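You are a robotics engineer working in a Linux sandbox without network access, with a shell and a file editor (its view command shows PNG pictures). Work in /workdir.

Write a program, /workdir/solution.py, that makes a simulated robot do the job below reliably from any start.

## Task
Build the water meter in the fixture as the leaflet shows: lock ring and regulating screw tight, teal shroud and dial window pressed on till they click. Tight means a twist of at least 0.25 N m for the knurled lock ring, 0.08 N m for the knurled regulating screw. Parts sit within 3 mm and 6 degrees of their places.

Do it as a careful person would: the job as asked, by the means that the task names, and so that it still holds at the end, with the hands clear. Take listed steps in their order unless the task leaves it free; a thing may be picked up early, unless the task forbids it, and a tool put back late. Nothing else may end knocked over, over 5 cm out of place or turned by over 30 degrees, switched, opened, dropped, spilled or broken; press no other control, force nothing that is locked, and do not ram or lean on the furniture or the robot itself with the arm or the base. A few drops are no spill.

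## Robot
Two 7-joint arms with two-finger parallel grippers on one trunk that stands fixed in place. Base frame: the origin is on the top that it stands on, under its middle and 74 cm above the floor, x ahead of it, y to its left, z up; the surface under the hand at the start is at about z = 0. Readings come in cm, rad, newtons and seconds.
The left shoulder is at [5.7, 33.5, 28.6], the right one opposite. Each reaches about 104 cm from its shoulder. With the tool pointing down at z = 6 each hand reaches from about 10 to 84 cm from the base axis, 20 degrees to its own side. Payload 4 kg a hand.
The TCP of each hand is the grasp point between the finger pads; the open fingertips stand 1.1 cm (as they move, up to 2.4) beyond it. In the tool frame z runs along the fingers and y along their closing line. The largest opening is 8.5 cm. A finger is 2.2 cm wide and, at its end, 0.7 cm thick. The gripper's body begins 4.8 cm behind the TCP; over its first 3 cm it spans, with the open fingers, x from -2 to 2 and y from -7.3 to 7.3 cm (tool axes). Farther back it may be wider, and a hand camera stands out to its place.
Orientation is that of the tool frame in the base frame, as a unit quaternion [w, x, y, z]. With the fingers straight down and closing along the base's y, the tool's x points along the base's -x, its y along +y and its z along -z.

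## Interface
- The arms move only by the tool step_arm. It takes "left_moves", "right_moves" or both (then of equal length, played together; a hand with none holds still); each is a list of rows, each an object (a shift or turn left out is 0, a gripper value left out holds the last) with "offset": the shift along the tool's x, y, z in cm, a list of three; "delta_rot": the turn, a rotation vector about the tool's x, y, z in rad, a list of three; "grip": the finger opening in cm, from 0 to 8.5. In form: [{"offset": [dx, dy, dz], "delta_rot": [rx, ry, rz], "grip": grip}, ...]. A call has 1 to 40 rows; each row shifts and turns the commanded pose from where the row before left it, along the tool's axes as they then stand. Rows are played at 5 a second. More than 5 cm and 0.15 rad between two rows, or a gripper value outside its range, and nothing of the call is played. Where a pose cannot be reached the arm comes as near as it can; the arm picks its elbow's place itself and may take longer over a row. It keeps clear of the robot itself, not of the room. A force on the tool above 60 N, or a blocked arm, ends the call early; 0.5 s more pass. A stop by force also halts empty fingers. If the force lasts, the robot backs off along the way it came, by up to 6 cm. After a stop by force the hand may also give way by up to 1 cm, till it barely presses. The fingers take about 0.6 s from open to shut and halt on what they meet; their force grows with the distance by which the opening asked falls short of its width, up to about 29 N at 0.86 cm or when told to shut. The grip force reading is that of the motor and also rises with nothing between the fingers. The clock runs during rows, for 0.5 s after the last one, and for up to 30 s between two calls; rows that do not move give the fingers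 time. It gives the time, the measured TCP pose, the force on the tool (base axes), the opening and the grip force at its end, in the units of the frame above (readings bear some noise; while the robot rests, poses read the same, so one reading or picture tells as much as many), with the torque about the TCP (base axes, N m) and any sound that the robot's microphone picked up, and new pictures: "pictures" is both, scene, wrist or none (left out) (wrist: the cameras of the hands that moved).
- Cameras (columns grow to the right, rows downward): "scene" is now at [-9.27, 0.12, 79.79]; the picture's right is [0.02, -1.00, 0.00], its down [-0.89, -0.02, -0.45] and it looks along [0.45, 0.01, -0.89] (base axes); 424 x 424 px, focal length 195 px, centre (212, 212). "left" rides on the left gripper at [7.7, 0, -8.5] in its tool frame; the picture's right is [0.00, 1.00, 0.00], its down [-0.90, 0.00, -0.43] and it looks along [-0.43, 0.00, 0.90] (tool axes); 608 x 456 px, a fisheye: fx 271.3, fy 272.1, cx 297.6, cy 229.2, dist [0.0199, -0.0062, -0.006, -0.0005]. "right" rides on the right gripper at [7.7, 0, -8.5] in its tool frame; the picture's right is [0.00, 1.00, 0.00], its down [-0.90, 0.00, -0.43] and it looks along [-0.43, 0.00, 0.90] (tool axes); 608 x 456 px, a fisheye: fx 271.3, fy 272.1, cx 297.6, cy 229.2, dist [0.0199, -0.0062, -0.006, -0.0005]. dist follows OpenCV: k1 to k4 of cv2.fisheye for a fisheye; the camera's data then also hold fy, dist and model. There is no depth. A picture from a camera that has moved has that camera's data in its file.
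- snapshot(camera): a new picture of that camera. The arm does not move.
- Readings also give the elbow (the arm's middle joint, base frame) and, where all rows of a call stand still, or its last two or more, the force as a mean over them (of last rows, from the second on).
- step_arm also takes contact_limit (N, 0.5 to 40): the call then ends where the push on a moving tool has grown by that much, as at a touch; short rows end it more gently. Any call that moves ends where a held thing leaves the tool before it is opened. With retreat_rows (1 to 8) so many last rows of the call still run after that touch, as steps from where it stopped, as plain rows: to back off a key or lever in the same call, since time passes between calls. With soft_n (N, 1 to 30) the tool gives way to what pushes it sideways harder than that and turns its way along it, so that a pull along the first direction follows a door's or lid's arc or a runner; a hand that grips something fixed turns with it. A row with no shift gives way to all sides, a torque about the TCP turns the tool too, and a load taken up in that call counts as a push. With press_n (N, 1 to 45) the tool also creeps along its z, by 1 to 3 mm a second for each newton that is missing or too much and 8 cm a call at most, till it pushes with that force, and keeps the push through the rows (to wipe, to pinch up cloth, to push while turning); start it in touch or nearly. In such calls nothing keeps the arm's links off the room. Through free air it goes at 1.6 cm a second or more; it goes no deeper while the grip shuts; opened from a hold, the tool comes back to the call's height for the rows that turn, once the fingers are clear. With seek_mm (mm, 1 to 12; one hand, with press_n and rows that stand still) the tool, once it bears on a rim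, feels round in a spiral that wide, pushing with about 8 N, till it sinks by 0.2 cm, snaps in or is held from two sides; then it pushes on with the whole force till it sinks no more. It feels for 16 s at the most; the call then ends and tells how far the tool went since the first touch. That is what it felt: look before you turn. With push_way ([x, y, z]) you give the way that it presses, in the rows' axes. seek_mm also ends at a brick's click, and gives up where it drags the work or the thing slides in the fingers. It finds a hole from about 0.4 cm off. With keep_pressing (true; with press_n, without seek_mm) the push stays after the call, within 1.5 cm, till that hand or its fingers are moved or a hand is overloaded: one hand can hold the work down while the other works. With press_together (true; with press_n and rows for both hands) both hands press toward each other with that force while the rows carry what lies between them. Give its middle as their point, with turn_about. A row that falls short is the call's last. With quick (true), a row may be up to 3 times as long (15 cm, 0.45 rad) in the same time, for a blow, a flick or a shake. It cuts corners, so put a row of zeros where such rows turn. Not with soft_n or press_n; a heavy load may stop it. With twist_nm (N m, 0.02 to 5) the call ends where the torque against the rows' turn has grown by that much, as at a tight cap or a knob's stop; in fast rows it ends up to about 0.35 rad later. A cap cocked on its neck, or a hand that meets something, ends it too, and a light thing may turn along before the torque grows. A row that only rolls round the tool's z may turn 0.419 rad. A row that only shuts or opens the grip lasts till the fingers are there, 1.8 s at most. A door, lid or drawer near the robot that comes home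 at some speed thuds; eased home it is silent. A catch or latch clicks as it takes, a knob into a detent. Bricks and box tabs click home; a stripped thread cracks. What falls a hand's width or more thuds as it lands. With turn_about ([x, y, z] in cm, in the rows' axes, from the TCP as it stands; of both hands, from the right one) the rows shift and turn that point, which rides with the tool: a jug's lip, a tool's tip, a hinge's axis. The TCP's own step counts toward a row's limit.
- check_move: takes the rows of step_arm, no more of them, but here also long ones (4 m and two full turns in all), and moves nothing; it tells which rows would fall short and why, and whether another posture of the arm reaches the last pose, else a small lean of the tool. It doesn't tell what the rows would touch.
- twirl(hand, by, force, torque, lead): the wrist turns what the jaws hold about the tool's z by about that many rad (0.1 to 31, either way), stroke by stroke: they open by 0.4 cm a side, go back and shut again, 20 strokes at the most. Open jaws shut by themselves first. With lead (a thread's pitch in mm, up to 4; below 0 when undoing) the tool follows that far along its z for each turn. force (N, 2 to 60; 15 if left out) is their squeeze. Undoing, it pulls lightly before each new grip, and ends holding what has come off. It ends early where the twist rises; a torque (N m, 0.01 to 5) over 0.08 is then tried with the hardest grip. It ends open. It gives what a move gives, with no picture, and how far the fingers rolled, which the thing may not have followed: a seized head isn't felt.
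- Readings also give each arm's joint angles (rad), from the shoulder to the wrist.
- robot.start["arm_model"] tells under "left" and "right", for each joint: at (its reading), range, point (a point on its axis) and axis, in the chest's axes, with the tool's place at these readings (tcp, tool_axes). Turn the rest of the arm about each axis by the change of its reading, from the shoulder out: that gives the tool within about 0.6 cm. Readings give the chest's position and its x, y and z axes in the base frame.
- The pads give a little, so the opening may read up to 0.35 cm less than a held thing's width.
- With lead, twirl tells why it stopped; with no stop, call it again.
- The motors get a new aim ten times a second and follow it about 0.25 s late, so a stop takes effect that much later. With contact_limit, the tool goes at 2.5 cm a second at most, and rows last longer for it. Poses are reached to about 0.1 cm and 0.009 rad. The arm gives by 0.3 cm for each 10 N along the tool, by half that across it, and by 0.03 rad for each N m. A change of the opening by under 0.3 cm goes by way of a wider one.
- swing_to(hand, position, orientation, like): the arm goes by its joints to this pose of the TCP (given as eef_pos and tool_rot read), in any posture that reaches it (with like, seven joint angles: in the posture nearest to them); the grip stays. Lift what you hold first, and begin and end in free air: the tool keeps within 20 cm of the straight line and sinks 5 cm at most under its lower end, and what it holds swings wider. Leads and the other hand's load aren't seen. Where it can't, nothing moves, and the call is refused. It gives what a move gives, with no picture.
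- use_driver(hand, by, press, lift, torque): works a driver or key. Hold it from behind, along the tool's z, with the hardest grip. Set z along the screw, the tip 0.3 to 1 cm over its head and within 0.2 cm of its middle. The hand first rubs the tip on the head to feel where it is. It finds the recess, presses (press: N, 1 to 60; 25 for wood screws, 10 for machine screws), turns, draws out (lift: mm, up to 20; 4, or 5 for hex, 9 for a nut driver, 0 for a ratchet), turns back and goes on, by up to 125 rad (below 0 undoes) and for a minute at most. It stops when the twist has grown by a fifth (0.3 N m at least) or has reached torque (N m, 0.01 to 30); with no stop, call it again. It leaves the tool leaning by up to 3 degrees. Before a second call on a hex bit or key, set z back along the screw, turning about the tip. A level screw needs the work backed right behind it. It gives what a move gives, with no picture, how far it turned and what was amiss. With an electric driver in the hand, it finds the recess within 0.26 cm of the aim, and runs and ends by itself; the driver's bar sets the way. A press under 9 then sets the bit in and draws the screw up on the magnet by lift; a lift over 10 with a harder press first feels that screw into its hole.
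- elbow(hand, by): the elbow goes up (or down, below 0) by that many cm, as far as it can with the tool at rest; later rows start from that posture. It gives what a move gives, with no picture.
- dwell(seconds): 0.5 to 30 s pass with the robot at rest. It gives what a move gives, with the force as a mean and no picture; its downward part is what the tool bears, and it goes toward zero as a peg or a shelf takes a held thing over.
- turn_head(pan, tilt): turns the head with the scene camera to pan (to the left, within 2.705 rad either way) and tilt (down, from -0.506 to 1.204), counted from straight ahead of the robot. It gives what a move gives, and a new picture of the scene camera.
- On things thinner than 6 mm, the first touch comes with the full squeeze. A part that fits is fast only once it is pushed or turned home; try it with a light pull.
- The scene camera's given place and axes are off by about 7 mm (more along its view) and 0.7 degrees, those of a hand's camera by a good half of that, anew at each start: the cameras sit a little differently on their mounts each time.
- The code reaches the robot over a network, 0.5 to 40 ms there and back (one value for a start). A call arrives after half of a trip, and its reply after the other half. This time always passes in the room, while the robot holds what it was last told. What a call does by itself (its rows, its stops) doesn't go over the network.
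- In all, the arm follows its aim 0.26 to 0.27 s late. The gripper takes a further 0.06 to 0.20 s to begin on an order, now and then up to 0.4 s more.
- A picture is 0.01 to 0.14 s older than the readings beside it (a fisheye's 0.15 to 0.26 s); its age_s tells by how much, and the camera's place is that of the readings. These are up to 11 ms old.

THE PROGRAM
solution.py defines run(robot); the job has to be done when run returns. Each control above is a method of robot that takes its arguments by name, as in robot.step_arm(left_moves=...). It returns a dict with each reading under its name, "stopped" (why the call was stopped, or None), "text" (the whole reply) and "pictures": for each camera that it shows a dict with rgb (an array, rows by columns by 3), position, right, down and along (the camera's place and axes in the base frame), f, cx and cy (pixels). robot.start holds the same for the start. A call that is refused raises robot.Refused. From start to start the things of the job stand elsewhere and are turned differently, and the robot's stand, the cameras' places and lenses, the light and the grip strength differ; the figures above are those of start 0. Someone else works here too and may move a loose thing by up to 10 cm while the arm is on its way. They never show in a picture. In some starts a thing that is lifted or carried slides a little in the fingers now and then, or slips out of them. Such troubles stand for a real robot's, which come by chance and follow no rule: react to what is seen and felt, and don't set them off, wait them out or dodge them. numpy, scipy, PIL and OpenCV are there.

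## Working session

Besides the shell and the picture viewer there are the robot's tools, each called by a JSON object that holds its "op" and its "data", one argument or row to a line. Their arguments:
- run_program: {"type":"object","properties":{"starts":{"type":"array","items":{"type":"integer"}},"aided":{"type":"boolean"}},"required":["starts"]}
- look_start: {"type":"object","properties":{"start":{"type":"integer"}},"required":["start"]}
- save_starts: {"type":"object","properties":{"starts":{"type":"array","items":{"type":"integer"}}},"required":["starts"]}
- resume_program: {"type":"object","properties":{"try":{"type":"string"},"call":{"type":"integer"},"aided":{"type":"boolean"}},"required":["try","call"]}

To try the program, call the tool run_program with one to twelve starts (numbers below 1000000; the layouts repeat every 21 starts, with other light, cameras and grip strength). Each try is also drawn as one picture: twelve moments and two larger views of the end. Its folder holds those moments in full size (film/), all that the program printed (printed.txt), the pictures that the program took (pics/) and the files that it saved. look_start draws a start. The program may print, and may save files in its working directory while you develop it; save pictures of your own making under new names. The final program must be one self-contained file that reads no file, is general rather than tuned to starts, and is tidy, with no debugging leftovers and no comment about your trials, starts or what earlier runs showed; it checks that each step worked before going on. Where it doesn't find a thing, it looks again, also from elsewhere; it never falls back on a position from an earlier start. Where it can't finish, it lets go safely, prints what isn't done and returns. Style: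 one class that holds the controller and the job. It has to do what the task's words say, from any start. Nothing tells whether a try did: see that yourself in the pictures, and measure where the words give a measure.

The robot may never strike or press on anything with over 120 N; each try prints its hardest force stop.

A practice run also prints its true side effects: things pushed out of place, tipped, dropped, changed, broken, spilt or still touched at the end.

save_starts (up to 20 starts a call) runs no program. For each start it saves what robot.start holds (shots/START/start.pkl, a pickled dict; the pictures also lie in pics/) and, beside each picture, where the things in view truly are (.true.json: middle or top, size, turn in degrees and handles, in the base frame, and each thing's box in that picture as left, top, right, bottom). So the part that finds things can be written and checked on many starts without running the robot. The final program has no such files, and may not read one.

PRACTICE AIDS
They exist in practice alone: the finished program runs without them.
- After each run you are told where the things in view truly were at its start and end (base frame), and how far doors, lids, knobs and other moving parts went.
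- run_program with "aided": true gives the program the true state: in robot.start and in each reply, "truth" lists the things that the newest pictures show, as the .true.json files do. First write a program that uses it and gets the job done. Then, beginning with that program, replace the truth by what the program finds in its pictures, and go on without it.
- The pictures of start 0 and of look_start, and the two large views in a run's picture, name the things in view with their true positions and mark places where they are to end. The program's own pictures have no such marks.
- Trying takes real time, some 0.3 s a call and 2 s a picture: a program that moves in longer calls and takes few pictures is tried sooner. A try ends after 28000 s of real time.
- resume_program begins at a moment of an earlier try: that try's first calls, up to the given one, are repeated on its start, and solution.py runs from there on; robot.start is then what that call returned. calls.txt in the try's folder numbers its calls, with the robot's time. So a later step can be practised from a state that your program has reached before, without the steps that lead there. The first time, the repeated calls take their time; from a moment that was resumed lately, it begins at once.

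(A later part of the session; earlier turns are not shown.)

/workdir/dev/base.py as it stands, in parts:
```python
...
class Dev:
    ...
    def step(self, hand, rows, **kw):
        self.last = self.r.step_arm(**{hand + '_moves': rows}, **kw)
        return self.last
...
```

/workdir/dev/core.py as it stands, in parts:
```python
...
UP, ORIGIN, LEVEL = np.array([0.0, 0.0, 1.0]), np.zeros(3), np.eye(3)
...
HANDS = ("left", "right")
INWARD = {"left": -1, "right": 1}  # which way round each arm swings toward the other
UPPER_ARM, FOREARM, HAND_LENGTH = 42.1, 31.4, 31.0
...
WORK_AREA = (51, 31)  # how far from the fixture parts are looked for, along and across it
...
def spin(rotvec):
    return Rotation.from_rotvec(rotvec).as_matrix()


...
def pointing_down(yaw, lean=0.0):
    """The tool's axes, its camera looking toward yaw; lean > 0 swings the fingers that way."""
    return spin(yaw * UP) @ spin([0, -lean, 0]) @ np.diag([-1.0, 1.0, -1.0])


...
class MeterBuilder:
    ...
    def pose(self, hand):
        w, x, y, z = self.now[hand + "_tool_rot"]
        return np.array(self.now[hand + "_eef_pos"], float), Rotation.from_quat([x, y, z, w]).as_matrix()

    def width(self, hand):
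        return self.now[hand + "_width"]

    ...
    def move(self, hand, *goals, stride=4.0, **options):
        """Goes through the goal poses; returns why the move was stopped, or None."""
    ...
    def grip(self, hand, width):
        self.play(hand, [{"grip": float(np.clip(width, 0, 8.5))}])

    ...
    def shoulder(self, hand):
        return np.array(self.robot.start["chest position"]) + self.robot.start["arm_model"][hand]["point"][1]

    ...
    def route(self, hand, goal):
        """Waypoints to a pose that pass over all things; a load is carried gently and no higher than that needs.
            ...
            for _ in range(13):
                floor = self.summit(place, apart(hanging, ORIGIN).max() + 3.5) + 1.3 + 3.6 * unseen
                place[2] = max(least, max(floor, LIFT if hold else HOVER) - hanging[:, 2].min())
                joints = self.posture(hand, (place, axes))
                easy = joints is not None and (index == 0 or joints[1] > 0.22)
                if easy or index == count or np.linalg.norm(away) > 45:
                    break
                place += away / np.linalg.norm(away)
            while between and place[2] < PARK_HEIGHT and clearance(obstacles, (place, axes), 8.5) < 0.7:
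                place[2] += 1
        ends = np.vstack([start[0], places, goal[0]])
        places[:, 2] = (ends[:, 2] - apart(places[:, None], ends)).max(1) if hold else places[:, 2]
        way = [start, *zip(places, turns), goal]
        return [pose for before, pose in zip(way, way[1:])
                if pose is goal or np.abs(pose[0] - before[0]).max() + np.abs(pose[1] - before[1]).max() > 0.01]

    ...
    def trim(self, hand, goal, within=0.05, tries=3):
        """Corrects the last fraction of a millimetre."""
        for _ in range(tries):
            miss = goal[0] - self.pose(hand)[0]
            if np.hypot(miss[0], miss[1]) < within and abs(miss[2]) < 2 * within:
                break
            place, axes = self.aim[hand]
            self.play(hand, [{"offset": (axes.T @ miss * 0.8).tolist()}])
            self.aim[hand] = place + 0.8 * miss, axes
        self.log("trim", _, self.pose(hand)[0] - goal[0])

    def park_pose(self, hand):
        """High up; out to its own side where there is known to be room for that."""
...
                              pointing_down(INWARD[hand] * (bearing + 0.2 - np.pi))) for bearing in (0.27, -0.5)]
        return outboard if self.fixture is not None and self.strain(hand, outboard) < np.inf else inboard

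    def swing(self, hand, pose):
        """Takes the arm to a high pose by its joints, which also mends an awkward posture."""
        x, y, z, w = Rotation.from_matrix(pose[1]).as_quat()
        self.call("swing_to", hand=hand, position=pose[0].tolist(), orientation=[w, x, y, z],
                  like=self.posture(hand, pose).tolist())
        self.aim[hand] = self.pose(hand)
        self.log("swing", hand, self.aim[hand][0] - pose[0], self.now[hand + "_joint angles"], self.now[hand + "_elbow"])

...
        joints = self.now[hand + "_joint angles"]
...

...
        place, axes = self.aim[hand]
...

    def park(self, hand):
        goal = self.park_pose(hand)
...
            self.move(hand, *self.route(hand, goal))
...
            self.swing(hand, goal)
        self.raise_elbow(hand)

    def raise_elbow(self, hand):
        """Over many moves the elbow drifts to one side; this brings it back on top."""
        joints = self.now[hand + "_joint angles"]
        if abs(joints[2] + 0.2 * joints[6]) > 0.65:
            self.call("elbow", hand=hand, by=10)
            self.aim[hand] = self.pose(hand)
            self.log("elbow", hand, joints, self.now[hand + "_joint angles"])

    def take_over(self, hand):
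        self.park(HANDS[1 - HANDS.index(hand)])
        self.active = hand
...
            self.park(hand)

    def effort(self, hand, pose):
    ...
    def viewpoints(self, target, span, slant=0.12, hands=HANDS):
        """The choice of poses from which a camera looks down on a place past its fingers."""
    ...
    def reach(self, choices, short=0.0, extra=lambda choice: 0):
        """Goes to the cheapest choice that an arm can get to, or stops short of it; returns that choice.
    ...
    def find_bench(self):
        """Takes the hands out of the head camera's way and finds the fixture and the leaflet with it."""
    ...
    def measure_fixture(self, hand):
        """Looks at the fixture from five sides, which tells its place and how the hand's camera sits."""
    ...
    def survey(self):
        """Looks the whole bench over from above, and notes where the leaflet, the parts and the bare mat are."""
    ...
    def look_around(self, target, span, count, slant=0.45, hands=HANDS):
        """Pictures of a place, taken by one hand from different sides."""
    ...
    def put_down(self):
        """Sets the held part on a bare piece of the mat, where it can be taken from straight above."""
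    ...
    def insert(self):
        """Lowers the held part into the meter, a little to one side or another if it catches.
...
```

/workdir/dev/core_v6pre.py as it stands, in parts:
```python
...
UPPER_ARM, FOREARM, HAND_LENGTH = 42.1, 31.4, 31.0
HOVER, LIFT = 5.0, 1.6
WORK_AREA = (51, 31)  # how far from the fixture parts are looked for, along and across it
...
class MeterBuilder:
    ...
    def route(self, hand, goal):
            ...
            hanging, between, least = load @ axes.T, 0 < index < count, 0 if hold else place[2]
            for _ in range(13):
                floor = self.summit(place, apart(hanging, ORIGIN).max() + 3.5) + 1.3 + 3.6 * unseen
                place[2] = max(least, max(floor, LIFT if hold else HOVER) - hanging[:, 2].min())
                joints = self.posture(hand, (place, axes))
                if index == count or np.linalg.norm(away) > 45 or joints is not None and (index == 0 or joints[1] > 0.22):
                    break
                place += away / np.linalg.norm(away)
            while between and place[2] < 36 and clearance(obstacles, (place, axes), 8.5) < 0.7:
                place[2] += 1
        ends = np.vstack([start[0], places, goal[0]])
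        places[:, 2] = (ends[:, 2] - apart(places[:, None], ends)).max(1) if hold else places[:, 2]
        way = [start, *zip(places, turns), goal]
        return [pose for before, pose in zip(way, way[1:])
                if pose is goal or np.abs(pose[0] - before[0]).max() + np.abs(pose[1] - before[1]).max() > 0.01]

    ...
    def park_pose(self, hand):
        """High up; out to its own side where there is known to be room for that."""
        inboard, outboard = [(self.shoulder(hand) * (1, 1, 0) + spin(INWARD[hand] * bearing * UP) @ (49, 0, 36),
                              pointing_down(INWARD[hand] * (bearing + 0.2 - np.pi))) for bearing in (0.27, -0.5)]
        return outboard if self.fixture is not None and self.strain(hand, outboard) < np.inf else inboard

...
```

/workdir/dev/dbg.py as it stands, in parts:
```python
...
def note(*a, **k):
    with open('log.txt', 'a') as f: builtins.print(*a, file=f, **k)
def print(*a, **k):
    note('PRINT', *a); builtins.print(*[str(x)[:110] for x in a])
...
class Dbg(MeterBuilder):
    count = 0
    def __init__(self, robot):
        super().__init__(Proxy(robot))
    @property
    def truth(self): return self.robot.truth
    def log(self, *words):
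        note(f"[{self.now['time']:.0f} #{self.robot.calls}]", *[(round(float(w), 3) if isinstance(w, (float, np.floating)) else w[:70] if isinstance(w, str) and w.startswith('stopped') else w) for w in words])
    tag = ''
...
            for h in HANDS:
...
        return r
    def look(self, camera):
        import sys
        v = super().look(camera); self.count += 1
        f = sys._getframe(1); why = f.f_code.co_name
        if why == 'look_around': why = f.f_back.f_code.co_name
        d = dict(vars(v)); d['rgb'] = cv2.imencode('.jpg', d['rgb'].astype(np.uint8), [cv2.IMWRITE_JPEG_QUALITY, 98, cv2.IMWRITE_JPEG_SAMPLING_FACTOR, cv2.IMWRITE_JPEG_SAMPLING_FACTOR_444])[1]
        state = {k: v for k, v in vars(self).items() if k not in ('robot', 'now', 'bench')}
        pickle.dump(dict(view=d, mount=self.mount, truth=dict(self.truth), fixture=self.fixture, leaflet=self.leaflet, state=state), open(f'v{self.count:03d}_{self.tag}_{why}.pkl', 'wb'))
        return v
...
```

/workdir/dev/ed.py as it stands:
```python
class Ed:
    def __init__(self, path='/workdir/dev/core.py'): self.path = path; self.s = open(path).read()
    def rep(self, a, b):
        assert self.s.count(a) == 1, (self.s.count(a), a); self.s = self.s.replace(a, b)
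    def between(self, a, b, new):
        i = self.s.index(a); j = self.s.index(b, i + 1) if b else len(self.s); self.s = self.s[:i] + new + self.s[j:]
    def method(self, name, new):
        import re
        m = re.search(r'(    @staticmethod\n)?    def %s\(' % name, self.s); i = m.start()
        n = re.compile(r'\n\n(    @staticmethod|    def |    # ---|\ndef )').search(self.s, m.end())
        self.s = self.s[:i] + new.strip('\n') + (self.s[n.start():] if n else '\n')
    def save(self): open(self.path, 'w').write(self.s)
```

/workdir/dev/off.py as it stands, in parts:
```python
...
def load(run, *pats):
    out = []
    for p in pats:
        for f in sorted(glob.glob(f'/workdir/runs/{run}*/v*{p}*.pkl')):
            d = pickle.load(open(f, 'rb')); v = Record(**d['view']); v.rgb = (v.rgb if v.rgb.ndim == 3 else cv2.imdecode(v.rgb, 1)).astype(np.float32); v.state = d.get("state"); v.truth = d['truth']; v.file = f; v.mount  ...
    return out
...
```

```bash
cd /workdir; cat > dev/m39.py <<'EOF'
import sys; sys.path.insert(0, '/workdir/dev')
from ed import Ed
e = Ed()
e.method('park', '''
    def flipped(self, hand):
        """Whether the arm has turned over at its shoulder or at its wrist, as it may when the tool leans far."""
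        joints = self.now[hand + "_joint angles"]
        return min(joints[1], joints[5]) < 0.05 or abs(joints[4]) > 1.5

    def rise(self, hand):
        place, axes = self.aim[hand]
        self.move(hand, (np.r_[place[:2], max(place[2], PARK_HEIGHT)], axes))

    def park(self, hand):
        goal = self.park_pose(hand)
        if self.flipped(hand):
            self.rise(hand)
        elif np.linalg.norm(self.pose(hand)[0] - goal[0]) > 2:
            self.move(hand, *self.route(hand, goal))
        cramped = self.flipped(hand) or self.now[hand + "_joint angles"][1] < 0.15
        if cramped or np.linalg.norm(self.pose(hand)[0] - goal[0]) > 4:
            self.swing(hand, goal)
        self.raise_elbow(hand)
''')
e.rep('''        self.park(HANDS[1 - HANDS.index(hand)])
        self.active = hand
''', '''        self.park(HANDS[1 - HANDS.index(hand)])
        self.active = hand
        if self.flipped(hand):
            self.park(hand)
''')
e.rep('''            place, axes = self.aim[hand]
            self.move(hand, (np.r_[place[:2], max(place[2], 36)], axes))
''', '''            self.rise(hand)
''')
e.rep('HOVER, LIFT = 5.0, 1.6', 'HOVER, LIFT, PARK_HEIGHT = 5.0, 1.6, 36')
e.rep('''        inboard, outboard = [(self.shoulder(hand) * (1, 1, 0) + spin(INWARD[hand] * bearing * UP) @ (49, 0, 36),
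                              pointing_down(INWARD[hand] * (bearing + 0.2 - np.pi))) for bearing in (0.27, -0.5)]
''', '''        foot = self.shoulder(hand) * (1, 1, 0)
        inboard, outboard = [(foot + spin(INWARD[hand] * bearing * UP) @ (49, 0, PARK_HEIGHT),
                              pointing_down(INWARD[hand] * (bearing + 0.2 - np.pi))) for bearing in (0.27, -0.5)]
''')
e.rep('while between and place[2] < 36 and', 'while between and place[2] < PARK_HEIGHT and')
e.save()
EOF
python dev/m39.py
python - <<'EOF'
s = open('/workdir/dev/dbg.py').read()
if 'ELBOW' not in s:
    s = s.replace("    tag = ''\n", """    tag = ''
    def call(self, control, **k):
        r = super().call(control, **k)
        if self.fixture is not None:
            for h in HANDS:
                v = (np.array(self.now[h + '_elbow']) - self.fixture[0]) @ self.fixture[1][:, 1]; j = self.now[h + '_joint angles']
                if h + '_moves' in k and (v > 37.5 or self.flipped(h)): note('      ELBOW', h, round(v, 1), self.now[h + '_elbow'], np.array(j), 'FLIPPED' * self.flipped(h))
        return r
""")
    open('/workdir/dev/dbg.py', 'w').write(s)
EOF
cat > dev/x6.py <<'EOF'
def run(robot):
    b = Dbg(robot); rng = np.random.default_rng(int(abs(robot.start['left_eef_pos'][0] * 1000)))
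    b.find_bench()
    for hand in ("right", "left"): b.measure_fixture(hand)
    b.meter = b.fixture[0]; b.survey()
    good = 0
    for k in range(12):
        try:
            hand = HANDS[k % 2]; name = rng.choice(['impeller', 'chamber', 'shroud', 'screw'])
            target = b.fixture[0] + b.fixture[1] @ (rng.uniform(-15, 15), rng.uniform(-10, 10), 0)
            b.reach(b.viewpoints(target, 24, 0.3, [hand]), extra=lambda c: 3 * rng.random())
            b.grip(hand, 3)
            b.hold = Record(name=name, place=np.array([0, 0, 2.0]), axes=spin([rng.choice([-1, 1]) * 0, rng.choice([-1, 1]) * rng.uniform(1.4, 2.2), 0]), width=b.width(hand), share=0, slide=0)
            b.step = Record(last=b.meter); keep = b.loose[name]
            b.put_down(); b.loose[name] = keep
            note('AFTER PUT', hand, np.array(b.now[hand + '_joint angles']), b.flipped(hand))
            b.look_around(b.step.last, 20, 2, hands=[hand])
            note('AFTER LOOK', hand, np.array(b.now[hand + '_joint angles']), b.flipped(hand)); good += not b.flipped(hand)
        except Exception as e:
            note(traceback.format_exc()); print('FAILED', k, repr(e)); b.hold = None
    print('good', good)
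EOF
cat dev/core.py dev/dbg.py dev/x6.py > solution.py
```

```text
(no output)
```

{"op": "run_program", "data": {
  "starts": [119,105,100,108],
  "aided": true
}}

```text
start 119: the program ran to its end; ended at 519 s after 315 calls; force stops 0; side effects: none; picture: runs/049_start119/film.png
truly, at the start (base frame, cm): brass meter body middle [38.9, -20.4, 1.8], turned -39.0 degrees; blue strainer ring middle [35.7, -4.1, 0.9], turned 11.0 degrees; black measuring chamber middle [23.2, -9.6, 0.9], turned -24.0 degrees; white impeller middle [18.0, -0.2, 1.4], turned -11.0 degrees; orange chamber cover middle [35.4, 8.1, 0.7], turned 7.0 degrees; red seal ring middle [19.6, 7.5, 1.0], turned -28.0 degrees; brass sealing plate middle [62.2, -18.5, 0.7], turned 22.0 degrees; steel shield ring middle [75.0, -11.8, 0.5], turned -13.0 degrees; dial register middle [66.6, -9.9, 1.6], turned -29.0 degrees; knurled lock ring middle [84.5, -14.2, 1.1], turned 17.0 degrees; teal shroud middle [72.0, -1.3, 1.4], turned -8.0 degrees; white dial window middle [65.2, 6.7, 0.7], turned 1.0 degrees; knurled regulating screw middle [79.0, 7.0, 1.8], turned 0.0 degrees; leaflet middle [56.8, 21.9, 13.3], turned 1.0 degrees
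truly, at the end (base frame, cm): brass meter body middle [38.9, -20.4, 1.8], turned -39.0 degrees; blue strainer ring middle [35.7, -4.1, 0.9], turned 11.0 degrees; black measuring chamber middle [23.2, -9.6, 0.9], turned -24.0 degrees; white impeller middle [18.0, -0.2, 1.4], turned -11.0 degrees; orange chamber cover middle [35.4, 8.1, 0.7], turned 7.0 degrees; red seal ring middle [19.6, 7.5, 1.0], turned -28.0 degrees; brass sealing plate middle [62.2, -18.5, 0.7], turned 22.0 degrees; steel shield ring middle [75.0, -11.8, 0.5], turned -13.0 degrees; dial register middle [66.6, -9.9, 1.6], turned -29.0 degrees; knurled lock ring middle [84.5, -14.2, 1.1], turned 17.0 degrees; teal shroud middle [72.0, -1.3, 1.4], turned -8.0 degrees; white dial window middle [65.2, 6.7, 0.7], turned 1.0 degrees; knurled regulating screw middle [79.0, 7.0, 1.8], turned 0.0 degrees; leaflet middle [56.8, 21.9, 13.3], turned 1.0 degrees
good 12

start 105: the program ran to its end; ended at 599 s after 321 calls; force stops 0; side effects: none; picture: runs/049_start105/film.png
truly, at the start (base frame, cm): brass meter body middle [22.0, 31.8, 1.8], turned -113.0 degrees; blue strainer ring middle [35.0, 18.9, 0.9], turned -53.0 degrees; black measuring chamber middle [34.9, 26.6, 0.9], turned -83.0 degrees; white impeller middle [35.3, 34.0, 1.4], turned -101.0 degrees; orange chamber cover middle [42.7, 17.8, 0.7], turned -93.0 degrees; red seal ring middle [41.9, 33.7, 1.0], turned -99.0 degrees; brass sealing plate middle [19.2, -11.2, 0.7], turned -78.0 degrees; steel shield ring middle [22.2, -22.2, 0.5], turned -79.0 degrees; dial register middle [37.7, -4.0, 1.6], turned -96.0 degrees; knurled lock ring middle [33.4, -31.2, 1.1], turned -78.0 degrees; teal shroud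 middle [30.9, -12.1, 1.4], turned -93.0 degrees; white dial window middle [49.2, -12.0, 0.7], turned -64.0 degrees; knurled regulating screw middle [42.0, -24.0, 1.8], turned -90.0 degrees; leaflet middle [57.7, 18.2, 13.3], turned -91.0 degrees
truly, at the end (base frame, cm): brass meter body middle [22.0, 31.8, 1.8], turned -113.0 degrees; blue strainer ring middle [35.0, 18.9, 0.9], turned -53.0 degrees; black measuring chamber middle [34.9, 26.6, 0.9], turned -83.0 degrees; white impeller middle [35.3, 34.0, 1.4], turned -101.0 degrees; orange chamber cover middle [42.7, 17.8, 0.7], turned -93.0 degrees; red seal ring middle [41.9, 33.7, 1.0], turned -99.0 degrees; brass sealing plate middle [19.2, -11.2, 0.7], turned -78.0 degrees; steel shield ring middle [22.2, -22.2, 0.5], turned -79.0 degrees; dial register middle [37.7, -4.0, 1.6], turned -96.0 degrees; knurled lock ring middle [33.4, -31.2, 1.1], turned -78.0 degrees; teal shroud middle [30.9, -12.1, 1.4], turned -93.0 degrees; white dial window middle [49.2, -12.0, 0.7], turned -64.0 degrees; knurled regulating screw middle [42.0, -24.0, 1.8], turned -90.0 degrees
good 12

start 100: the program ran to its end; ended at 521 s after 316 calls; force stops 0; side effects: none; picture: runs/049_start100/film.png
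truly, at the start (base frame, cm): brass meter body middle [24.2, -16.7, 1.8], turned 16.0 degrees; blue strainer ring middle [31.5, 2.4, 0.9], turned -26.0 degrees; black measuring chamber middle [27.5, -7.4, 0.9], turned 19.0 degrees; white impeller middle [20.6, -0.6, 1.4], turned 17.0 degrees; orange chamber cover middle [42.9, 5.6, 0.7], turned -9.0 degrees; red seal ring middle [24.7, 10.2, 0.6], turned -14.0 degrees; brass sealing plate middle [66.7, -18.7, 0.7], turned -13.0 degrees; steel shield ring middle [75.2, -17.0, 0.5], turned -17.0 degrees; dial register middle [53.0, 8.0, 1.6], turned 40.0 degrees; knurled lock ring middle [83.2, -17.8, 1.1], turned -4.0 degrees; teal shroud middle [66.2, -2.7, 1.4], turned 9.0 degrees; white dial window middle [67.0, 8.7, 0.7], turned 27.0 degrees; knurled regulating screw middle [79.0, 7.0, 1.8], turned 0.0 degrees; leaflet middle [58.2, 24.2, 13.3], turned 1.0 degrees
truly, at the end (base frame, cm): brass meter body middle [24.2, -16.7, 1.8], turned 16.0 degrees; blue strainer ring middle [31.5, 2.4, 0.9], turned -26.0 degrees; black measuring chamber middle [25.9, -1.1, 0.9], turned 19.0 degrees; orange chamber cover middle [42.9, 5.6, 0.7], turned -9.0 degrees; red seal ring middle [24.7, 10.2, 0.6], turned -14.0 degrees; brass sealing plate middle [66.7, -18.7, 0.7], turned -13.0 degrees; steel shield ring middle [75.2, -17.0, 0.5], turned -17.0 degrees; dial register middle [53.0, 8.0, 1.6], turned 40.0 degrees; knurled lock ring middle [83.2, -17.8, 1.1], turned -4.0 degrees; teal shroud middle [66.2, -2.7, 1.4], turned 9.0 degrees; white dial window middle [67.0, 8.7, 0.7], turned 27.0 degrees; knurled regulating screw middle [79.0, 7.0, 1.8], turned 0.0 degrees; leaflet middle [58.2, 24.2, 13.3], turned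 1.0 degrees
good 12

start 108: the program ran to its end; ended at 541 s after 302 calls; force stops 1, the hardest at 69 N; side effects: dm register is still touched; picture: runs/049_start108/film.png
truly, at the start (base frame, cm): brass meter body middle [21.9, 27.8, 1.8], turned -58.0 degrees; blue strainer ring middle [45.4, 8.3, 0.9], turned -74.0 degrees; black measuring chamber middle [33.5, 26.8, 0.9], turned -95.0 degrees; white impeller middle [45.6, 27.7, 1.4], turned -111.0 degrees; orange chamber cover middle [43.8, 19.4, 0.7], turned -67.0 degrees; red seal ring middle [41.3, 38.0, 0.6], turned -86.0 degrees; brass sealing plate middle [15.1, -1.9, 0.7], turned -99.0 degrees; steel shield ring middle [16.0, -19.4, 0.5], turned -83.0 degrees; dial register middle [36.6, -5.1, 1.6], turned -93.0 degrees; knurled lock ring middle [25.2, -31.5, 1.1], turned -54.0 degrees; teal shroud middle [31.9, -19.7, 1.4], turned -51.0 degrees; white dial window middle [44.4, -5.8, 0.7], turned -103.0 degrees; knurled regulating screw middle [42.0, -24.0, 1.8], turned -90.0 degrees; leaflet middle [61.1, 1.3, 13.3], turned -93.0 degrees
truly, at the end (base frame, cm): brass meter body middle [21.9, 27.8, 1.8], turned -58.0 degrees; blue strainer ring middle [45.4, 8.3, 0.9], turned -74.0 degrees; black measuring chamber middle [33.5, 26.8, 0.9], turned -95.0 degrees; white impeller middle [45.6, 27.7, 1.4], turned -111.0 degrees; orange chamber cover middle [43.8, 19.4, 0.7], turned -67.0 degrees; red seal ring middle [41.3, 38.0, 0.6], turned -86.0 degrees; brass sealing plate middle [15.1, -1.9, 0.7], turned -99.0 degrees; steel shield ring middle [16.0, -19.4, 0.5], turned -83.0 degrees; dial register middle [32.6, -10.3, 1.6], turned -95.0 degrees; knurled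 lock ring middle [25.2, -31.5, 1.1], turned -54.0 degrees; teal shroud middle [31.9, -19.7, 1.4], turned -51.0 degrees; white dial window middle [44.4, -5.8, 0.7], turned -103.0 degrees; leaflet middle [61.1, 1.3, 13.3], turned -93.0 degrees
FAILED 11 Trouble('the right hand did not get where it should (stopped in row 1 (right hand): the force on the tool pass
good 11
```

```bash
cd /workdir; for s in 119 105 100 108; do echo == $s; grep "AFTER\|ELBOW\|swing\|leant\|refused" runs/049_start$s/log.txt | grep -v FLIPPED | cut -c1-170 | head -70; done | awk '{print}' | cut -c1-150 | head -170
```

```text
== 119
AFTER PUT left [ 0.57  1.2   0.02  0.75 -0.15  1.83 -0.2 ] False
AFTER LOOK left [ 0.87  0.6   0.34  1.71 -0.26  0.87 -1.12] False
AFTER PUT right [ 0.32  0.79 -0.18  2.2   0.38 -0.68  0.08] True
[177 #99] swing right [-0.02 -0.02 -0.02] [-0.51, 0.426, 0.007, 1.143, -0.003, 1.573, 0.22] [20.77, -42.04, 67.15]
AFTER LOOK right [ 0.64  0.91  0.04  1.04 -0.04  1.18 -1.3 ] False
AFTER PUT left [ 0.8   0.58  0.22  2.2   0.47 -0.15 -0.6 ] True
      ELBOW left 39.4 [10.22, 31.89, 70.26] [ 0.33  0.1  -0.35  1.71  0.14  0.83 -0.21] 
[214 #121] swing left [ 0.03  0.04 -0.01] [0.251, 0.429, -0.007, 1.138, 0.002, 1.573, 0.211] [23.0, 29.02, 67.0]
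AFTER LOOK left [ 0.75  0.72  0.29  1.48 -0.23  0.98 -1.1 ] False
AFTER PUT right [ 0.62  0.96 -0.24  1.36  0.12  1.5  -0.17] False
AFTER LOOK right [ 0.75  0.39  0.01  2.11 -0.    0.65 -1.09] False
AFTER PUT left [ 0.43  0.73 -0.14  1.66  0.1   0.54  0.1 ] False
AFTER LOOK left [ 0.63  0.83  0.21  1.27 -0.18  1.05 -1.09] False
AFTER PUT right [ 0.17  0.58 -0.14  2.23 -0.21 -0.2   0.29] True
[311 #183] swing right [ 0.03 -0.01  0.02] [-0.504, 0.426, 0.016, 1.141, -0.007, 1.573, 0.222] [21.0, -42.03, 66.95]
AFTER LOOK right [ 0.41  0.7   0.21  1.5  -0.17  0.96 -1.2 ] False
AFTER PUT left [ 1.13  1.13 -0.16  0.99  0.24  1.78  0.09] False
AFTER LOOK left [ 1.1   0.47  0.08  1.94 -0.05  0.73 -0.99] False
AFTER PUT right [ 0.07  0.87 -0.53  2.19  0.09 -0.6   0.5 ] True
[376 #225] swing right [-0.02  0.    0.05] [-0.515, 0.428, -0.003, 1.138, 0.003, 1.576, 0.213] [20.82, -41.93, 66.83]
AFTER LOOK right [ 0.65  0.9   0.06  1.06 -0.05  1.18 -1.29] False
AFTER PUT left [ 0.6   1.19  0.12  0.73 -0.11  1.83  0.  ] False
AFTER LOOK left [ 0.86  0.64  0.46  1.68 -0.35  0.9  -0.96] False
AFTER PUT right [ 0.34  0.85 -0.45  1.5   0.34  0.83  0.87] False
AFTER LOOK right [ 0.77  0.77  0.21  1.41 -0.18  0.99 -1.21] False
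AFTER PUT left [ 0.96  1.12 -0.28  1.71 -1.64 -1.47  0.32] True
[484 #287] swing left [-0.04 -0.01  0.01] [0.264, 0.431, 0.014, 1.134, -0.007, 1.58, 0.218] [23.11, 28.62, 66.81]
AFTER LOOK left [ 0.63  0.78  0.3   1.34 -0.24  1.06 -0.99] False
AFTER PUT right [ 0.24  0.87 -0.04  1.36 -0.01  1.25 -0.09] False
AFTER LOOK right [ 0.47  0.56  0.3   1.81 -0.22  0.8  -1.11] False
== 105
AFTER PUT left [ 0.88  0.53  0.29  2.45  0.4  -0.43 -0.39] True
[161 #81] swing left [-0.02  0.02  0.  ] [-0.527, 0.436, -0.024, 1.126, 0.01, 1.578, 0.206] [21.0, 42.38, 66.78]
AFTER LOOK left [ 0.7   0.59  0.07  1.73 -0.06  0.83 -1.3 ] False
AFTER PUT right [ 1.08  1.08 -0.41  1.22  0.21  1.66 -0.28] False
AFTER LOOK right [ 1.18  0.41 -0.15  2.1   0.09  0.64 -1.38] False
AFTER PUT left [ 0.97  1.42 -1.18  1.22  0.9   1.93 -0.55] False
AFTER LOOK left [ 0.53  0.73 -1.16  2.06  0.86  0.95 -2.15] False
AFTER PUT right [ 0.51  1.07  0.16  2.32  1.76 -1.28  0.29] True
[282 #144] swing right [ 0.02  0.03 -0.04] [-0.517, 0.433, -0.003, 1.134, 0.0, 1.573, 0.209] [21.23, -42.17, 66.88]
AFTER LOOK right [ 1.31  0.43 -0.13  2.    0.07  0.71 -1.83] False
AFTER PUT left [ 1.1   0.99 -0.48  1.36  0.33  1.51 -0.24] False
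AFTER LOOK left [ 1.16  0.42 -0.18  2.08  0.12  0.65 -1.41] False
AFTER PUT right [ 0.84  0.55  0.07  2.13  0.    0.09 -0.09] False
AFTER LOOK right [ 0.87  0.66  0.2   1.58 -0.16  0.91 -0.96] False
AFTER PUT left [ 1.06  0.55 -0.34  2.16  0.52  0.55  0.81] False
AFTER LOOK left [ 1.37  0.4   0.26  2.15 -0.17  0.61 -0.99] False
AFTER PUT right [ 0.64  0.58 -0.17  2.25 -0.13 -0.23  0.26] True
[428 #228] swing right [-0.03 -0.01 -0.05] [-0.503, 0.431, 0.016, 1.136, -0.005, 1.573, 0.218] [21.4, -41.91, 66.93]
AFTER LOOK right [ 0.78  0.69 -0.01  1.51  0.    0.94 -1.14] False
AFTER PUT left [ 1.23  0.83 -0.18  1.58  0.14  1.29 -0.07] False
AFTER LOOK left [ 1.36  0.35  0.11  2.18 -0.07  0.62 -1.19] False
AFTER PUT right [ 1.13  0.72  0.5   2.3   0.7  -0.73 -0.56] True
[507 #271] swing right [ 0.03 -0.05 -0.01] [-0.513, 0.433, 0.002, 1.134, -0.003, 1.573, 0.216] [21.35, -42.21, 66.86]
AFTER LOOK right [ 0.83  0.78 -0.04  1.31  0.03  1.05 -1.23] False
AFTER PUT left [ 0.34  1.05  0.61  2.25  1.57 -1.61  0.08] True
[557 #293] swing left [-0.   -0.   -0.01] [-0.49, 0.44, 0.038, 1.121, -0.014, 1.585, 0.223] [21.53, 41.97, 66.49]
AFTER LOOK left [ 0.71  0.54 -0.01  1.79  0.01  0.81 -1.06] False
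AFTER PUT right [ 1.12  1.   -0.27  1.36  0.13  1.57 -0.19] False
AFTER LOOK right [ 1.25  0.34 -0.03  2.2   0.01  0.61 -1.29] False
== 100
[14 #5] swing right [ 0.01  0.02 -0.03] [0.276, 0.447, 0.005, 1.112, 0.002, 1.585, 0.201] [23.67, -28.6, 66.26]
AFTER PUT left [ 0.74  0.79 -0.12  1.53  0.1   1.05 -0.02] False
AFTER LOOK left [ 0.92  0.57  0.19  1.81 -0.15  0.78 -0.99] False
AFTER PUT right [ 0.45  0.81 -0.43  1.61  0.29  1.17 -0.28] False
AFTER LOOK right [ 0.55  0.44 -0.19  2.04  0.12  0.68 -1.17] False
AFTER PUT left [ 0.55  0.94 -0.47  2.17 -0.06 -0.87  0.46] True
[208 #120] swing left [ 0.02 -0.06 -0.03] [0.246, 0.424, -0.017, 1.147, 0.007, 1.564, 0.209] [23.01, 29.31, 66.89]
AFTER LOOK left [ 0.98  1.    0.1   0.84 -0.1   1.31 -1.25] False
AFTER PUT right [ 0.3   0.95 -0.49  1.29  0.38  0.96  0.93] False
AFTER LOOK right [ 0.66  0.87  0.14  1.18 -0.12  1.1  -1.21] False
AFTER PUT left [ 0.38  0.86 -0.41  2.04  0.44 -0.48  0.21] True
   >> 161 step_arm ['the left upper arm leant on something, up to 10 N']
      ELBOW left 44.3 [25.86, 36.7, 65.86] [-0.14  0.52 -1.2   1.72  0.43  0.4   0.09] 
   >> 162 swing_to ['the left upper arm leant on something, up to 24 N']
[277 #162] swing left [ 0.06 -0.    0.07] [0.25, 0.429, -0.01, 1.138, 0.003, 1.574, 0.213] [23.07, 29.15, 66.87]
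AFTER LOOK left [ 0.93  0.99  0.13  0.88 -0.11  1.27 -1.18] False
AFTER PUT right [ 0.28  1.11  0.04  1.03 -0.09  1.76 -0.06] False
AFTER LOOK right [ 0.57  0.47  0.37  2.   -0.25  0.71 -1.09] False
AFTER PUT left [ 0.73  0.87 -0.23  1.39  0.24  1.23  0.02] False
AFTER LOOK left [ 0.84  0.57  0.1   1.8  -0.08  0.78 -1.06] False
AFTER PUT right [ 0.43  1.15  0.18  0.86 -0.03  1.78  0.23] False
AFTER LOOK right [ 0.63  0.59  0.56  1.82 -0.41  0.85 -0.92] False
AFTER PUT left [ 0.94  0.98 -0.07  1.32  0.33  1.57  0.27] False
AFTER LOOK left [ 0.89  0.4   0.33  2.07 -0.2   0.71 -1.12] False
AFTER PUT right [ 0.58  0.7   0.21  1.89  0.03  0.04 -0.3 ] True
[432 #264] swing right [-0.02 -0.04 -0.01] [-0.485, 0.435, 0.017, 1.127, -0.01, 1.576, 0.204] [21.31, -41.8, 66.77]
AFTER LOOK right [ 0.4   0.93  0.14  1.01 -0.12  1.21 -1.32] False
AFTER PUT left [ 0.49  0.66 -0.02  1.99 -0.23 -0.06  0.24] True
[469 #286] swing left [-0.02 -0.02  0.  ] [0.272, 0.422, 0.028, 1.148, -0.014, 1.564, 0.223] [23.04, 28.99, 66.84]
AFTER LOOK left [ 0.63  0.89  0.29  1.11 -0.24  1.18 -1.04] False
AFTER PUT right [ 0.33  0.69  0.31  2.34  0.68 -0.75 -0.35] True
[511 #308] swing right [ 0.01 -0.03  0.  ] [-0.499, 0.442, -0.01, 1.121, 0.007, 1.583, 0.188] [21.48, -41.81, 66.72]
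AFTER LOOK right [ 0.38  0.76  0.19  1.38 -0.15  1.01 -1.21] False
== 108
AFTER PUT left [ 0.57  1.08 -0.49  1.24  0.58  1.71  0.06] False
AFTER LOOK left [ 0.32  0.44 -0.25  2.    0.16  0.71 -1.36] False
AFTER PUT right [-0.24  1.51 -1.16  2.28  0.89  0.23  0.99] False
AFTER LOOK right [ 1.48  0.48  0.09  1.91 -0.06  0.75 -1.35] False
AFTER PUT left [-0.6   1.27 -1.18  2.08  0.63  0.36  1.04] False
AFTER LOOK left [ 0.7   0.6  -0.1   1.71  0.08  0.84 -1.19] False
AFTER PUT right [ 1.07  1.06 -0.05  1.08  0.41  1.56  0.52] False
AFTER LOOK right [ 0.95  0.61  0.28  1.71 -0.21  0.86 -0.93] False
AFTER PUT left [ 0.55  0.91 -0.26  1.38  0.26  1.37 -0.01] False
AFTER LOOK left [ 0.64  0.47  0.09  1.96 -0.07  0.72 -1.21] False
AFTER PUT right [ 0.91  0.54  0.09  2.15 -0.01  0.14 -0.13] False
AFTER LOOK right [ 0.94  0.64  0.24  1.67 -0.19  0.85 -0.96] False
AFTER PUT left [ 1.11  0.77 -0.18  1.58  0.14  1.02 -0.12] False
AFTER LOOK left [ 1.29  0.54  0.13  1.86 -0.1   0.74 -1.11] False
AFTER PUT right [ 1.02  0.76 -0.02  2.39 -0.17 -0.88  0.02] True
[401 #224] swing right [-0.02 -0.07 -0.03] [-0.499, 0.433, 0.028, 1.133, -0.012, 1.576, 0.225] [21.36, -41.97, 66.66]
AFTER LOOK right [ 0.91  0.79 -0.06  1.29  0.05  1.06 -1.32] False
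AFTER PUT left [ 0.78  0.97 -0.03  1.32  0.28  1.5   0.3 ] False
AFTER LOOK left [ 0.75  0.44  0.32  2.01 -0.21  0.71 -1.  ] False
AFTER PUT right [ 0.85  0.67 -0.23  2.17 -0.29 -0.35  0.38] True
[478 #266] swing right [-0.03 -0.04 -0.06] [-0.489, 0.429, 0.042, 1.138, -0.016, 1.569, 0.23] [21.12, -42.13, 66.99]
AFTER LOOK right [ 0.97  0.82 -0.07  1.23  0.06  1.09 -1.4 ] False
AFTER PUT left [ 0.68  0.63  0.09  1.88 -0.07  0.74  0.14] False
AFTER LOOK left [ 0.93  0.51  0.48  1.98 -0.35  0.73 -0.92] False
```

```bash
cd /workdir; tail -40 runs/049_start108/log.txt | cut -c1-260; grep "stock" runs/049_start108/log.txt; grep -n "pushed\|moved" runs/049_start100/log.txt | head
```

```text
      ELBOW right -3.8 [23.64, -14.21, 61.68] [ 0.85  0.67 -0.23  2.17 -0.29 -0.35  0.38] FLIPPED
[469 #263] move right [33.89 13.34  7.83] miss [-0.06 -0.07 -0.08] [ 0.15 -0.13 -0.2 ] F [0.1, -0.3, -0.1] None
      ELBOW right -3.5 [23.9, -14.19, 61.89] [ 0.85  0.67 -0.23  2.17 -0.29 -0.35  0.38] FLIPPED
AFTER PUT right [ 0.85  0.67 -0.23  2.17 -0.29 -0.35  0.38] True
[473 #265] move right [33.86 13.31 36.  ] miss [-0.04  0.03  0.  ] [ 0.11 -0.09 -0.14] F [-0.5, 0.1, -0.5] None
[478 #266] swing right [-0.03 -0.04 -0.06] [-0.489, 0.429, 0.042, 1.138, -0.016, 1.569, 0.23] [21.12, -42.13, 66.99]
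[485 #268] move right [36.16 17.98 11.57] miss [0.26 0.1  0.24] [ 0.59  0.23 -0.96] F [0.0, 0.7, 0.0] None
[490 #272] move right [36.92 16.66 11.57] miss [0.16 0.09 0.1 ] [ 0.23  0.16 -0.06] F [-0.2, -0.4, 0.5] None
AFTER LOOK right [ 0.97  0.82 -0.07  1.23  0.06  1.09 -1.4 ] False
[497 #275] move right [ 48.85 -56.99  36.  ] miss [-0.27  0.02  0.  ] [0.23 0.17 0.09] F [-0.7, 1.2, -1.1] None
[502 #277] move left [28.46  7.67 14.43] miss [-0.2   0.08  0.02] [-0.33 -0.54  0.04] F [-0.5, -0.2, 0.5] None
[506 #280] move left [38.78 10.01  4.04] miss [-0.02 -0.03  0.1 ] [-0.15 -0.06  0.32] F [1.0, -0.5, 0.4] None
[507 #281] move left [38.78 10.01  3.24] miss [ 0.03 -0.05  0.03] [-0.16 -0.06  0.14] F [1.0, 0.2, -0.3] None
[510 #282] move left [38.78 10.01  2.14] miss [ 0.03 -0.12  0.31] [-0.16 -0.06  0.14] F [-1.1, -0.1, 0.6] stopped in row 11 (left hand): the force on the tool changed by as muc
[510 #282] put down screw [38.62 10.14  0.  ] [ 0.03 -0.12  0.01] 59.29 [-0.08  0.07 -0.99]
[511 #283] move left [38.81  9.89  2.51] miss [ 0.03 -0.01  0.05] [ 0.05 -0.44 -0.02] F [-0.2, 0.0, 0.0] None
[514 #285] move left [39.08  9.66  6.4 ] miss [-0.04 -0.   -0.01] [ 0.06 -0.45  0.17] F [-0.4, 0.2, -0.4] None
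AFTER PUT left [ 0.68  0.63  0.09  1.88 -0.07  0.74  0.14] False
[517 #288] move left [38.59  9.62 10.4 ] miss [-0.06  0.02  0.17] [ 0.47  0.42 -0.18] F [0.2, -1.4, 0.8] None
[522 #292] move left [38.86 11.13 10.4 ] miss [0.16 0.09 0.11] [-0.44  0.05 -0.4 ] F [0.4, -0.5, 0.2] None
AFTER LOOK left [ 0.93  0.51  0.48  1.98 -0.35  0.73 -0.92] False
[527 #295] move left [48.68 56.93 36.  ] miss [-0.11 -0.03 -0.12] [-0.03  0.2   0.1 ] F [-0.6, 0.3, 1.2] None
   >> 296 elbow ['left hand out of reach, approached as far as the arm can: row 1']
[528 #296] elbow left [-0.145, 0.463, 0.648, 1.162, -0.272, 1.602, 0.431] [-0.286, 0.435, 0.391, 1.155, -0.161, 1.581, 0.34]
[536 #298] move right [ 30.42 -10.04  14.43] miss [-0.02  0.22  0.17] [-0.07  0.27 -0.28] F [0.3, -0.5, -0.7] None
[540 #301] move right [ 30.39 -12.18   3.98] miss [-0.21  0.3   1.42] [ 2.66 -0.31  0.31] F [-1.1, 2.8, 38.1] None
[541 #302] move right [ 30.39 -12.18   3.98] miss [-0.32  0.37  1.42] [ 4.34 -1.48  1.  ] F [0.2, 0.3, 5.5] stopped in row 1 (right hand): the force on the tool passed its limit 
Traceback (most recent call last):
  File "solution.py", line 1921, in run
    b.put_down(); b.loose[name] = keep
    ~~~~~~~~~~^^
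  File "solution.py", line 1577, in put_down
    self.go(hand, *way, stride=4.4)
    ~~~~~~~^^^^^^^^^^^^^^^^^^^^^^^^
  File "solution.py", line 1077, in go
    raise Trouble(f"the {hand} hand did not get where it should ({stopped or 'out of reach'})")
<run_path>.Trouble: the right hand did not get where it should (stopped in row 1 (right hand): the force on the tool passed its limit at 69 N (the readings are from after the stop); the commanded pose is now the measured one)

PRINT FAILED 11 Trouble('the right hand did not get where it should (stopped in row 1 (right hand): the force on the tool passed its limit at 69 N (the readings are from after the stop); the commanded pose is now the measured one)')
PRINT good 11
[106 #67] stock lock 0.941 [ 25.17 -31.51   0.  ] 0.0
[106 #67] stock cover 0.874 [43.77 19.34  0.  ] 0.0
[106 #67] stock shield 0.852 [ 16.02 -19.36   0.  ] 0.0
[106 #67] stock shroud 0.836 [ 31.77 -19.66   0.  ] 0.0
[106 #67] stock strainer 0.666 [45.27  8.09  0.  ] 0.0
[106 #67] stock window 0.464 [44.37 -5.86  0.  ] 0.0
[106 #67] stock seal 0.999 [41.07 37.94  0.  ] 0.233
[106 #67] stock register 0.812 [36.57 -5.11  0.  ] 0.183
[106 #67] stock body 0.719 [22.02 27.89  0.  ] 0.196
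[106 #67] stock plate 0.803 [14.97 -1.81  0.  ] 0.0
[106 #67] stock screw 0.997 [ 41.97 -24.01   0.  ] 0.1
[106 #67] stock impeller 0.734 [45.57 27.74  0.  ] 0.174
[106 #67] stock chamber 0.495 [33.87 26.99  0.  ] 0.139
```

```bash
cd /workdir; cat > dev/w16.py <<'EOF'
import sys, glob, pickle, numpy as np, re
sys.path.insert(0, '/workdir/dev')
for d in sorted(sum([glob.glob(f'/workdir/runs/{p}*') for p in sys.argv[1:]], [])):
    first, moved, prev = {}, {}, {}
    for f in sorted(glob.glob(d + '/v*.pkl')):
        v = pickle.load(open(f, 'rb')); tag = f.split('/')[-1][:-4]
        tool = v['view'].get('tool')
        for k, t in v['truth'].items():
            c = np.array(t['centre']); first.setdefault(k, c)
            if k not in moved and np.linalg.norm((c - first[k])[:2]) > 0.8:
                moved[k] = (tag, np.round(first[k], 1), np.round(c - first[k], 1), None if tool is None else np.round(tool[0] - first[k], 1), t['tilt'])
    out = [(k, *m) for k, m in moved.items() if not (m[0].split('_')[1] == k and m[0].split('_', 2)[2] in ('check_hold', 'seek', 'advance', 'examine', 'look_at_boss')) ]
    print(d.split('/')[-1], *[f'\n     {o}' for o in out])
EOF
python dev/w16.py 043 047 049 2>&1 | sed 's/array//g' | cut -c1-200
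```

```text
043_start100 
     ('lock', 'v063_lock_approach', ([ 83.2, -17.8,   1.1]), ([-10. ,  -5.5,   0. ]), ([-10. ,  -5.6,   6.9]), 0) 
     ('screw', 'v088_screw_approach', ([79. ,  7. ,  1.8]), ([-8.9, -3.3, -0.9]), ([-8.8, -3.4,  6.4]), 0)
043_start101 
     ('lock', 'v063_lock_approach', ([ 81.8, -20.8,   1.1]), ([-8.6,  0.4,  0. ]), ([-8.7,  0.4,  6.8]), 0) 
     ('shroud', 'v075_shroud_approach', ([74. , -7.1,  1.4]), ([-6.8,  4.7,  0. ]), ([-6.9,  4.6,  6.7]), 0) 
     ('screw', 'v089_screw_approach', ([79. ,  7. ,  1.8]), ([-11.8,  -6.4,  -0.9]), ([-11.9,  -6.4,   6.4]), 0)
043_start102 
     ('strainer', 'v025_strainer_approach', ([38.4, -2.6,  0.9]), ([ 1.1, -7.5,  0. ]), ([-0.2, -0. ,  7.7]), 0) 
     ('lock', 'v089_lock_approach', ([ 16.8, -37.7,   1.1]), ([18.9, 46.7,  0. ]), ([18.8, 46.9,  6.8]), 0)
043_start103 
     ('lock', 'v069_lock_approach', ([ 87.3, -11.9,   1.1]), ([-14.3, -11.5,   0. ]), ([-14. , -11.6,   6.8]), 0) 
     ('screw', 'v093_screw_approach', ([79. ,  7. ,  1.8]), ([-8.8, -0.4, -0.9]), ([-8.8, -0.3,  6.4]), 0)
043_start92 
     ('impeller', 'v038_impeller_approach', ([29.9, 36.4,  1.4]), ([ 11.7, -11.3,   0. ]), ([ 11.7, -11.2,   7.9]), 0)
043_start93 
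     ('lock', 'v068_lock_approach', ([ 21.8, -37.5,   1.1]), ([14.9, 42.5,  0. ]), ([14.8, 42.6,  6.8]), 0)
043_start94
043_start95 
     ('lock', 'v063_lock_approach', ([ 18.2, -35.6,   1.1]), ([15.4, 34.8,  0. ]), ([15.4, 34.7,  6.8]), 0)
043_start96 
     ('lock', 'v091_lock_approach', ([ 14.8, -26.5,   1.1]), ([ 0. , 24.7,  0. ]), ([-0.2, 24.6,  6.7]), 0)
043_start97 
     ('shield', 'v059_shield_approach', ([75.8, -9.1,  0.5]), ([ -8.6, -11.3,   0. ]), ([ -8.6, -11.3,   7.3]), 0) 
     ('screw', 'v088_screw_approach', ([79. ,  7. ,  1.8]), ([-11.9,  -3.4,  -0.9]), ([-12. ,  -3.4,   6.4]), 0)
043_start98 
     ('shield', 'v071_shield_approach', ([ 75. , -11.8,   0.5]), ([-1.9, -5.5,  0. ]), ([-2. , -5.6,  7.3]), 0) 
     ('lock', 'v078_lock_approach', ([ 84.5, -14.2,   1.1]), ([-11.4,  -6.2,   0. ]), ([-11.5,  -6.2,   6.8]), 0) 
     ('shroud', 'v090_shroud_approach', ([72. , -1.3,  1.4]), ([ -1.9, -16.1,   0. ]), ([ -1.9, -16.2,   6.7]), 0) 
     ('screw', 'v104_screw_approach', ([79. ,  7. ,  1.8]), ([-14.8,  -6.4,  -0.9]), ([-14.9,  -6.3,   6.4]), 0)
043_start99 
     ('strainer', 'v025_strainer_approach', ([43.3, 17.5,  0.9]), ([2.1, 4.6, 0. ]), ([-0.2, -0.1,  7.6]), 0)
047_start104 
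     ('impeller', 'v050_impeller_approach', ([29.9, 36.8,  1.4]), ([ 5.7, -2.7,  0. ]), ([ 5.8, -2.7,  7.8]), 0)
047_start105
047_start106
047_start107
047_start108
047_start109 
     ('lock', 'v096_lock_approach', ([ 29.8, -29.1,   1.1]), ([ 8.8, 27.2,  0. ]), ([ 9. , 27.4,  6.7]), 0)
047_start110 
     ('shield', 'v067_shield_approach', ([ 13.2, -24.6,   0.5]), ([20.5, 24.6,  0. ]), ([20.4, 24.8,  7.3]), 0) 
     ('lock', 'v077_lock_approach', ([ 26.7, -40.3,   1.1]), ([ 7. , 34.4,  0. ]), ([ 6.9, 34.4,  6.8]), 0)
047_start111
047_start118 
     ('shield', 'v067_shield_approach', ([75.8, -9.1,  0.5]), ([ -8.5, -11.2,   0. ]), ([ -8.8, -11.2,   7.3]), 0) 
     ('screw', 'v134_screw_approach', ([79. ,  7. ,  1.8]), ([-12. ,  -3.4,  -0.9]), ([-11.9,  -3.4,   6.3]), 0)
047_start119 
     ('impeller', 'v067_impeller_approach', ([18. , -0.2,  1.4]), ([-6.1, -6.5,  0. ]), ([-0. , -0.1,  7.7]), 0) 
     ('shield', 'v107_shield_approach', ([ 75. , -11.8,   0.5]), ([-1.9, -5.6,  0. ]), ([-1.8, -5.6,  7.2]), 0) 
     ('lock', 'v121_lock_approach', ([ 84.5, -14.2,   1.1]), ([-11.5,  -6.2,   0. ]), ([-11.4,  -6.2,   6.8]), 0) 
     ('shroud', 'v143_shroud_approach', ([72. , -1.3,  1.4]), ([ -1.9, -16.1,   0. ]), ([ -1.8, -16.1,   6.8]), 0) 
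     ('screw', 'v164_screw_approach', ([79. ,  7. ,  1.8]), ([-14.8,  -6.4,  -0.9]), ([-14.9,  -6.4,   6.5]), 0)
049_start100 
     ('chamber', 'v020__run', ([27.5, -7.4,  0.9]), ([-1.6,  6.3,  0. ]), ([ 6.1, -0.5, 10.5]), 0)
049_start105
049_start108 
     ('register', 'v022__run', ([36.6, -5.1,  1.6]), ([-4.1, -5.4,  0. ]), ([2.1, 4.3, 9.9]), 0)
049_start119
```

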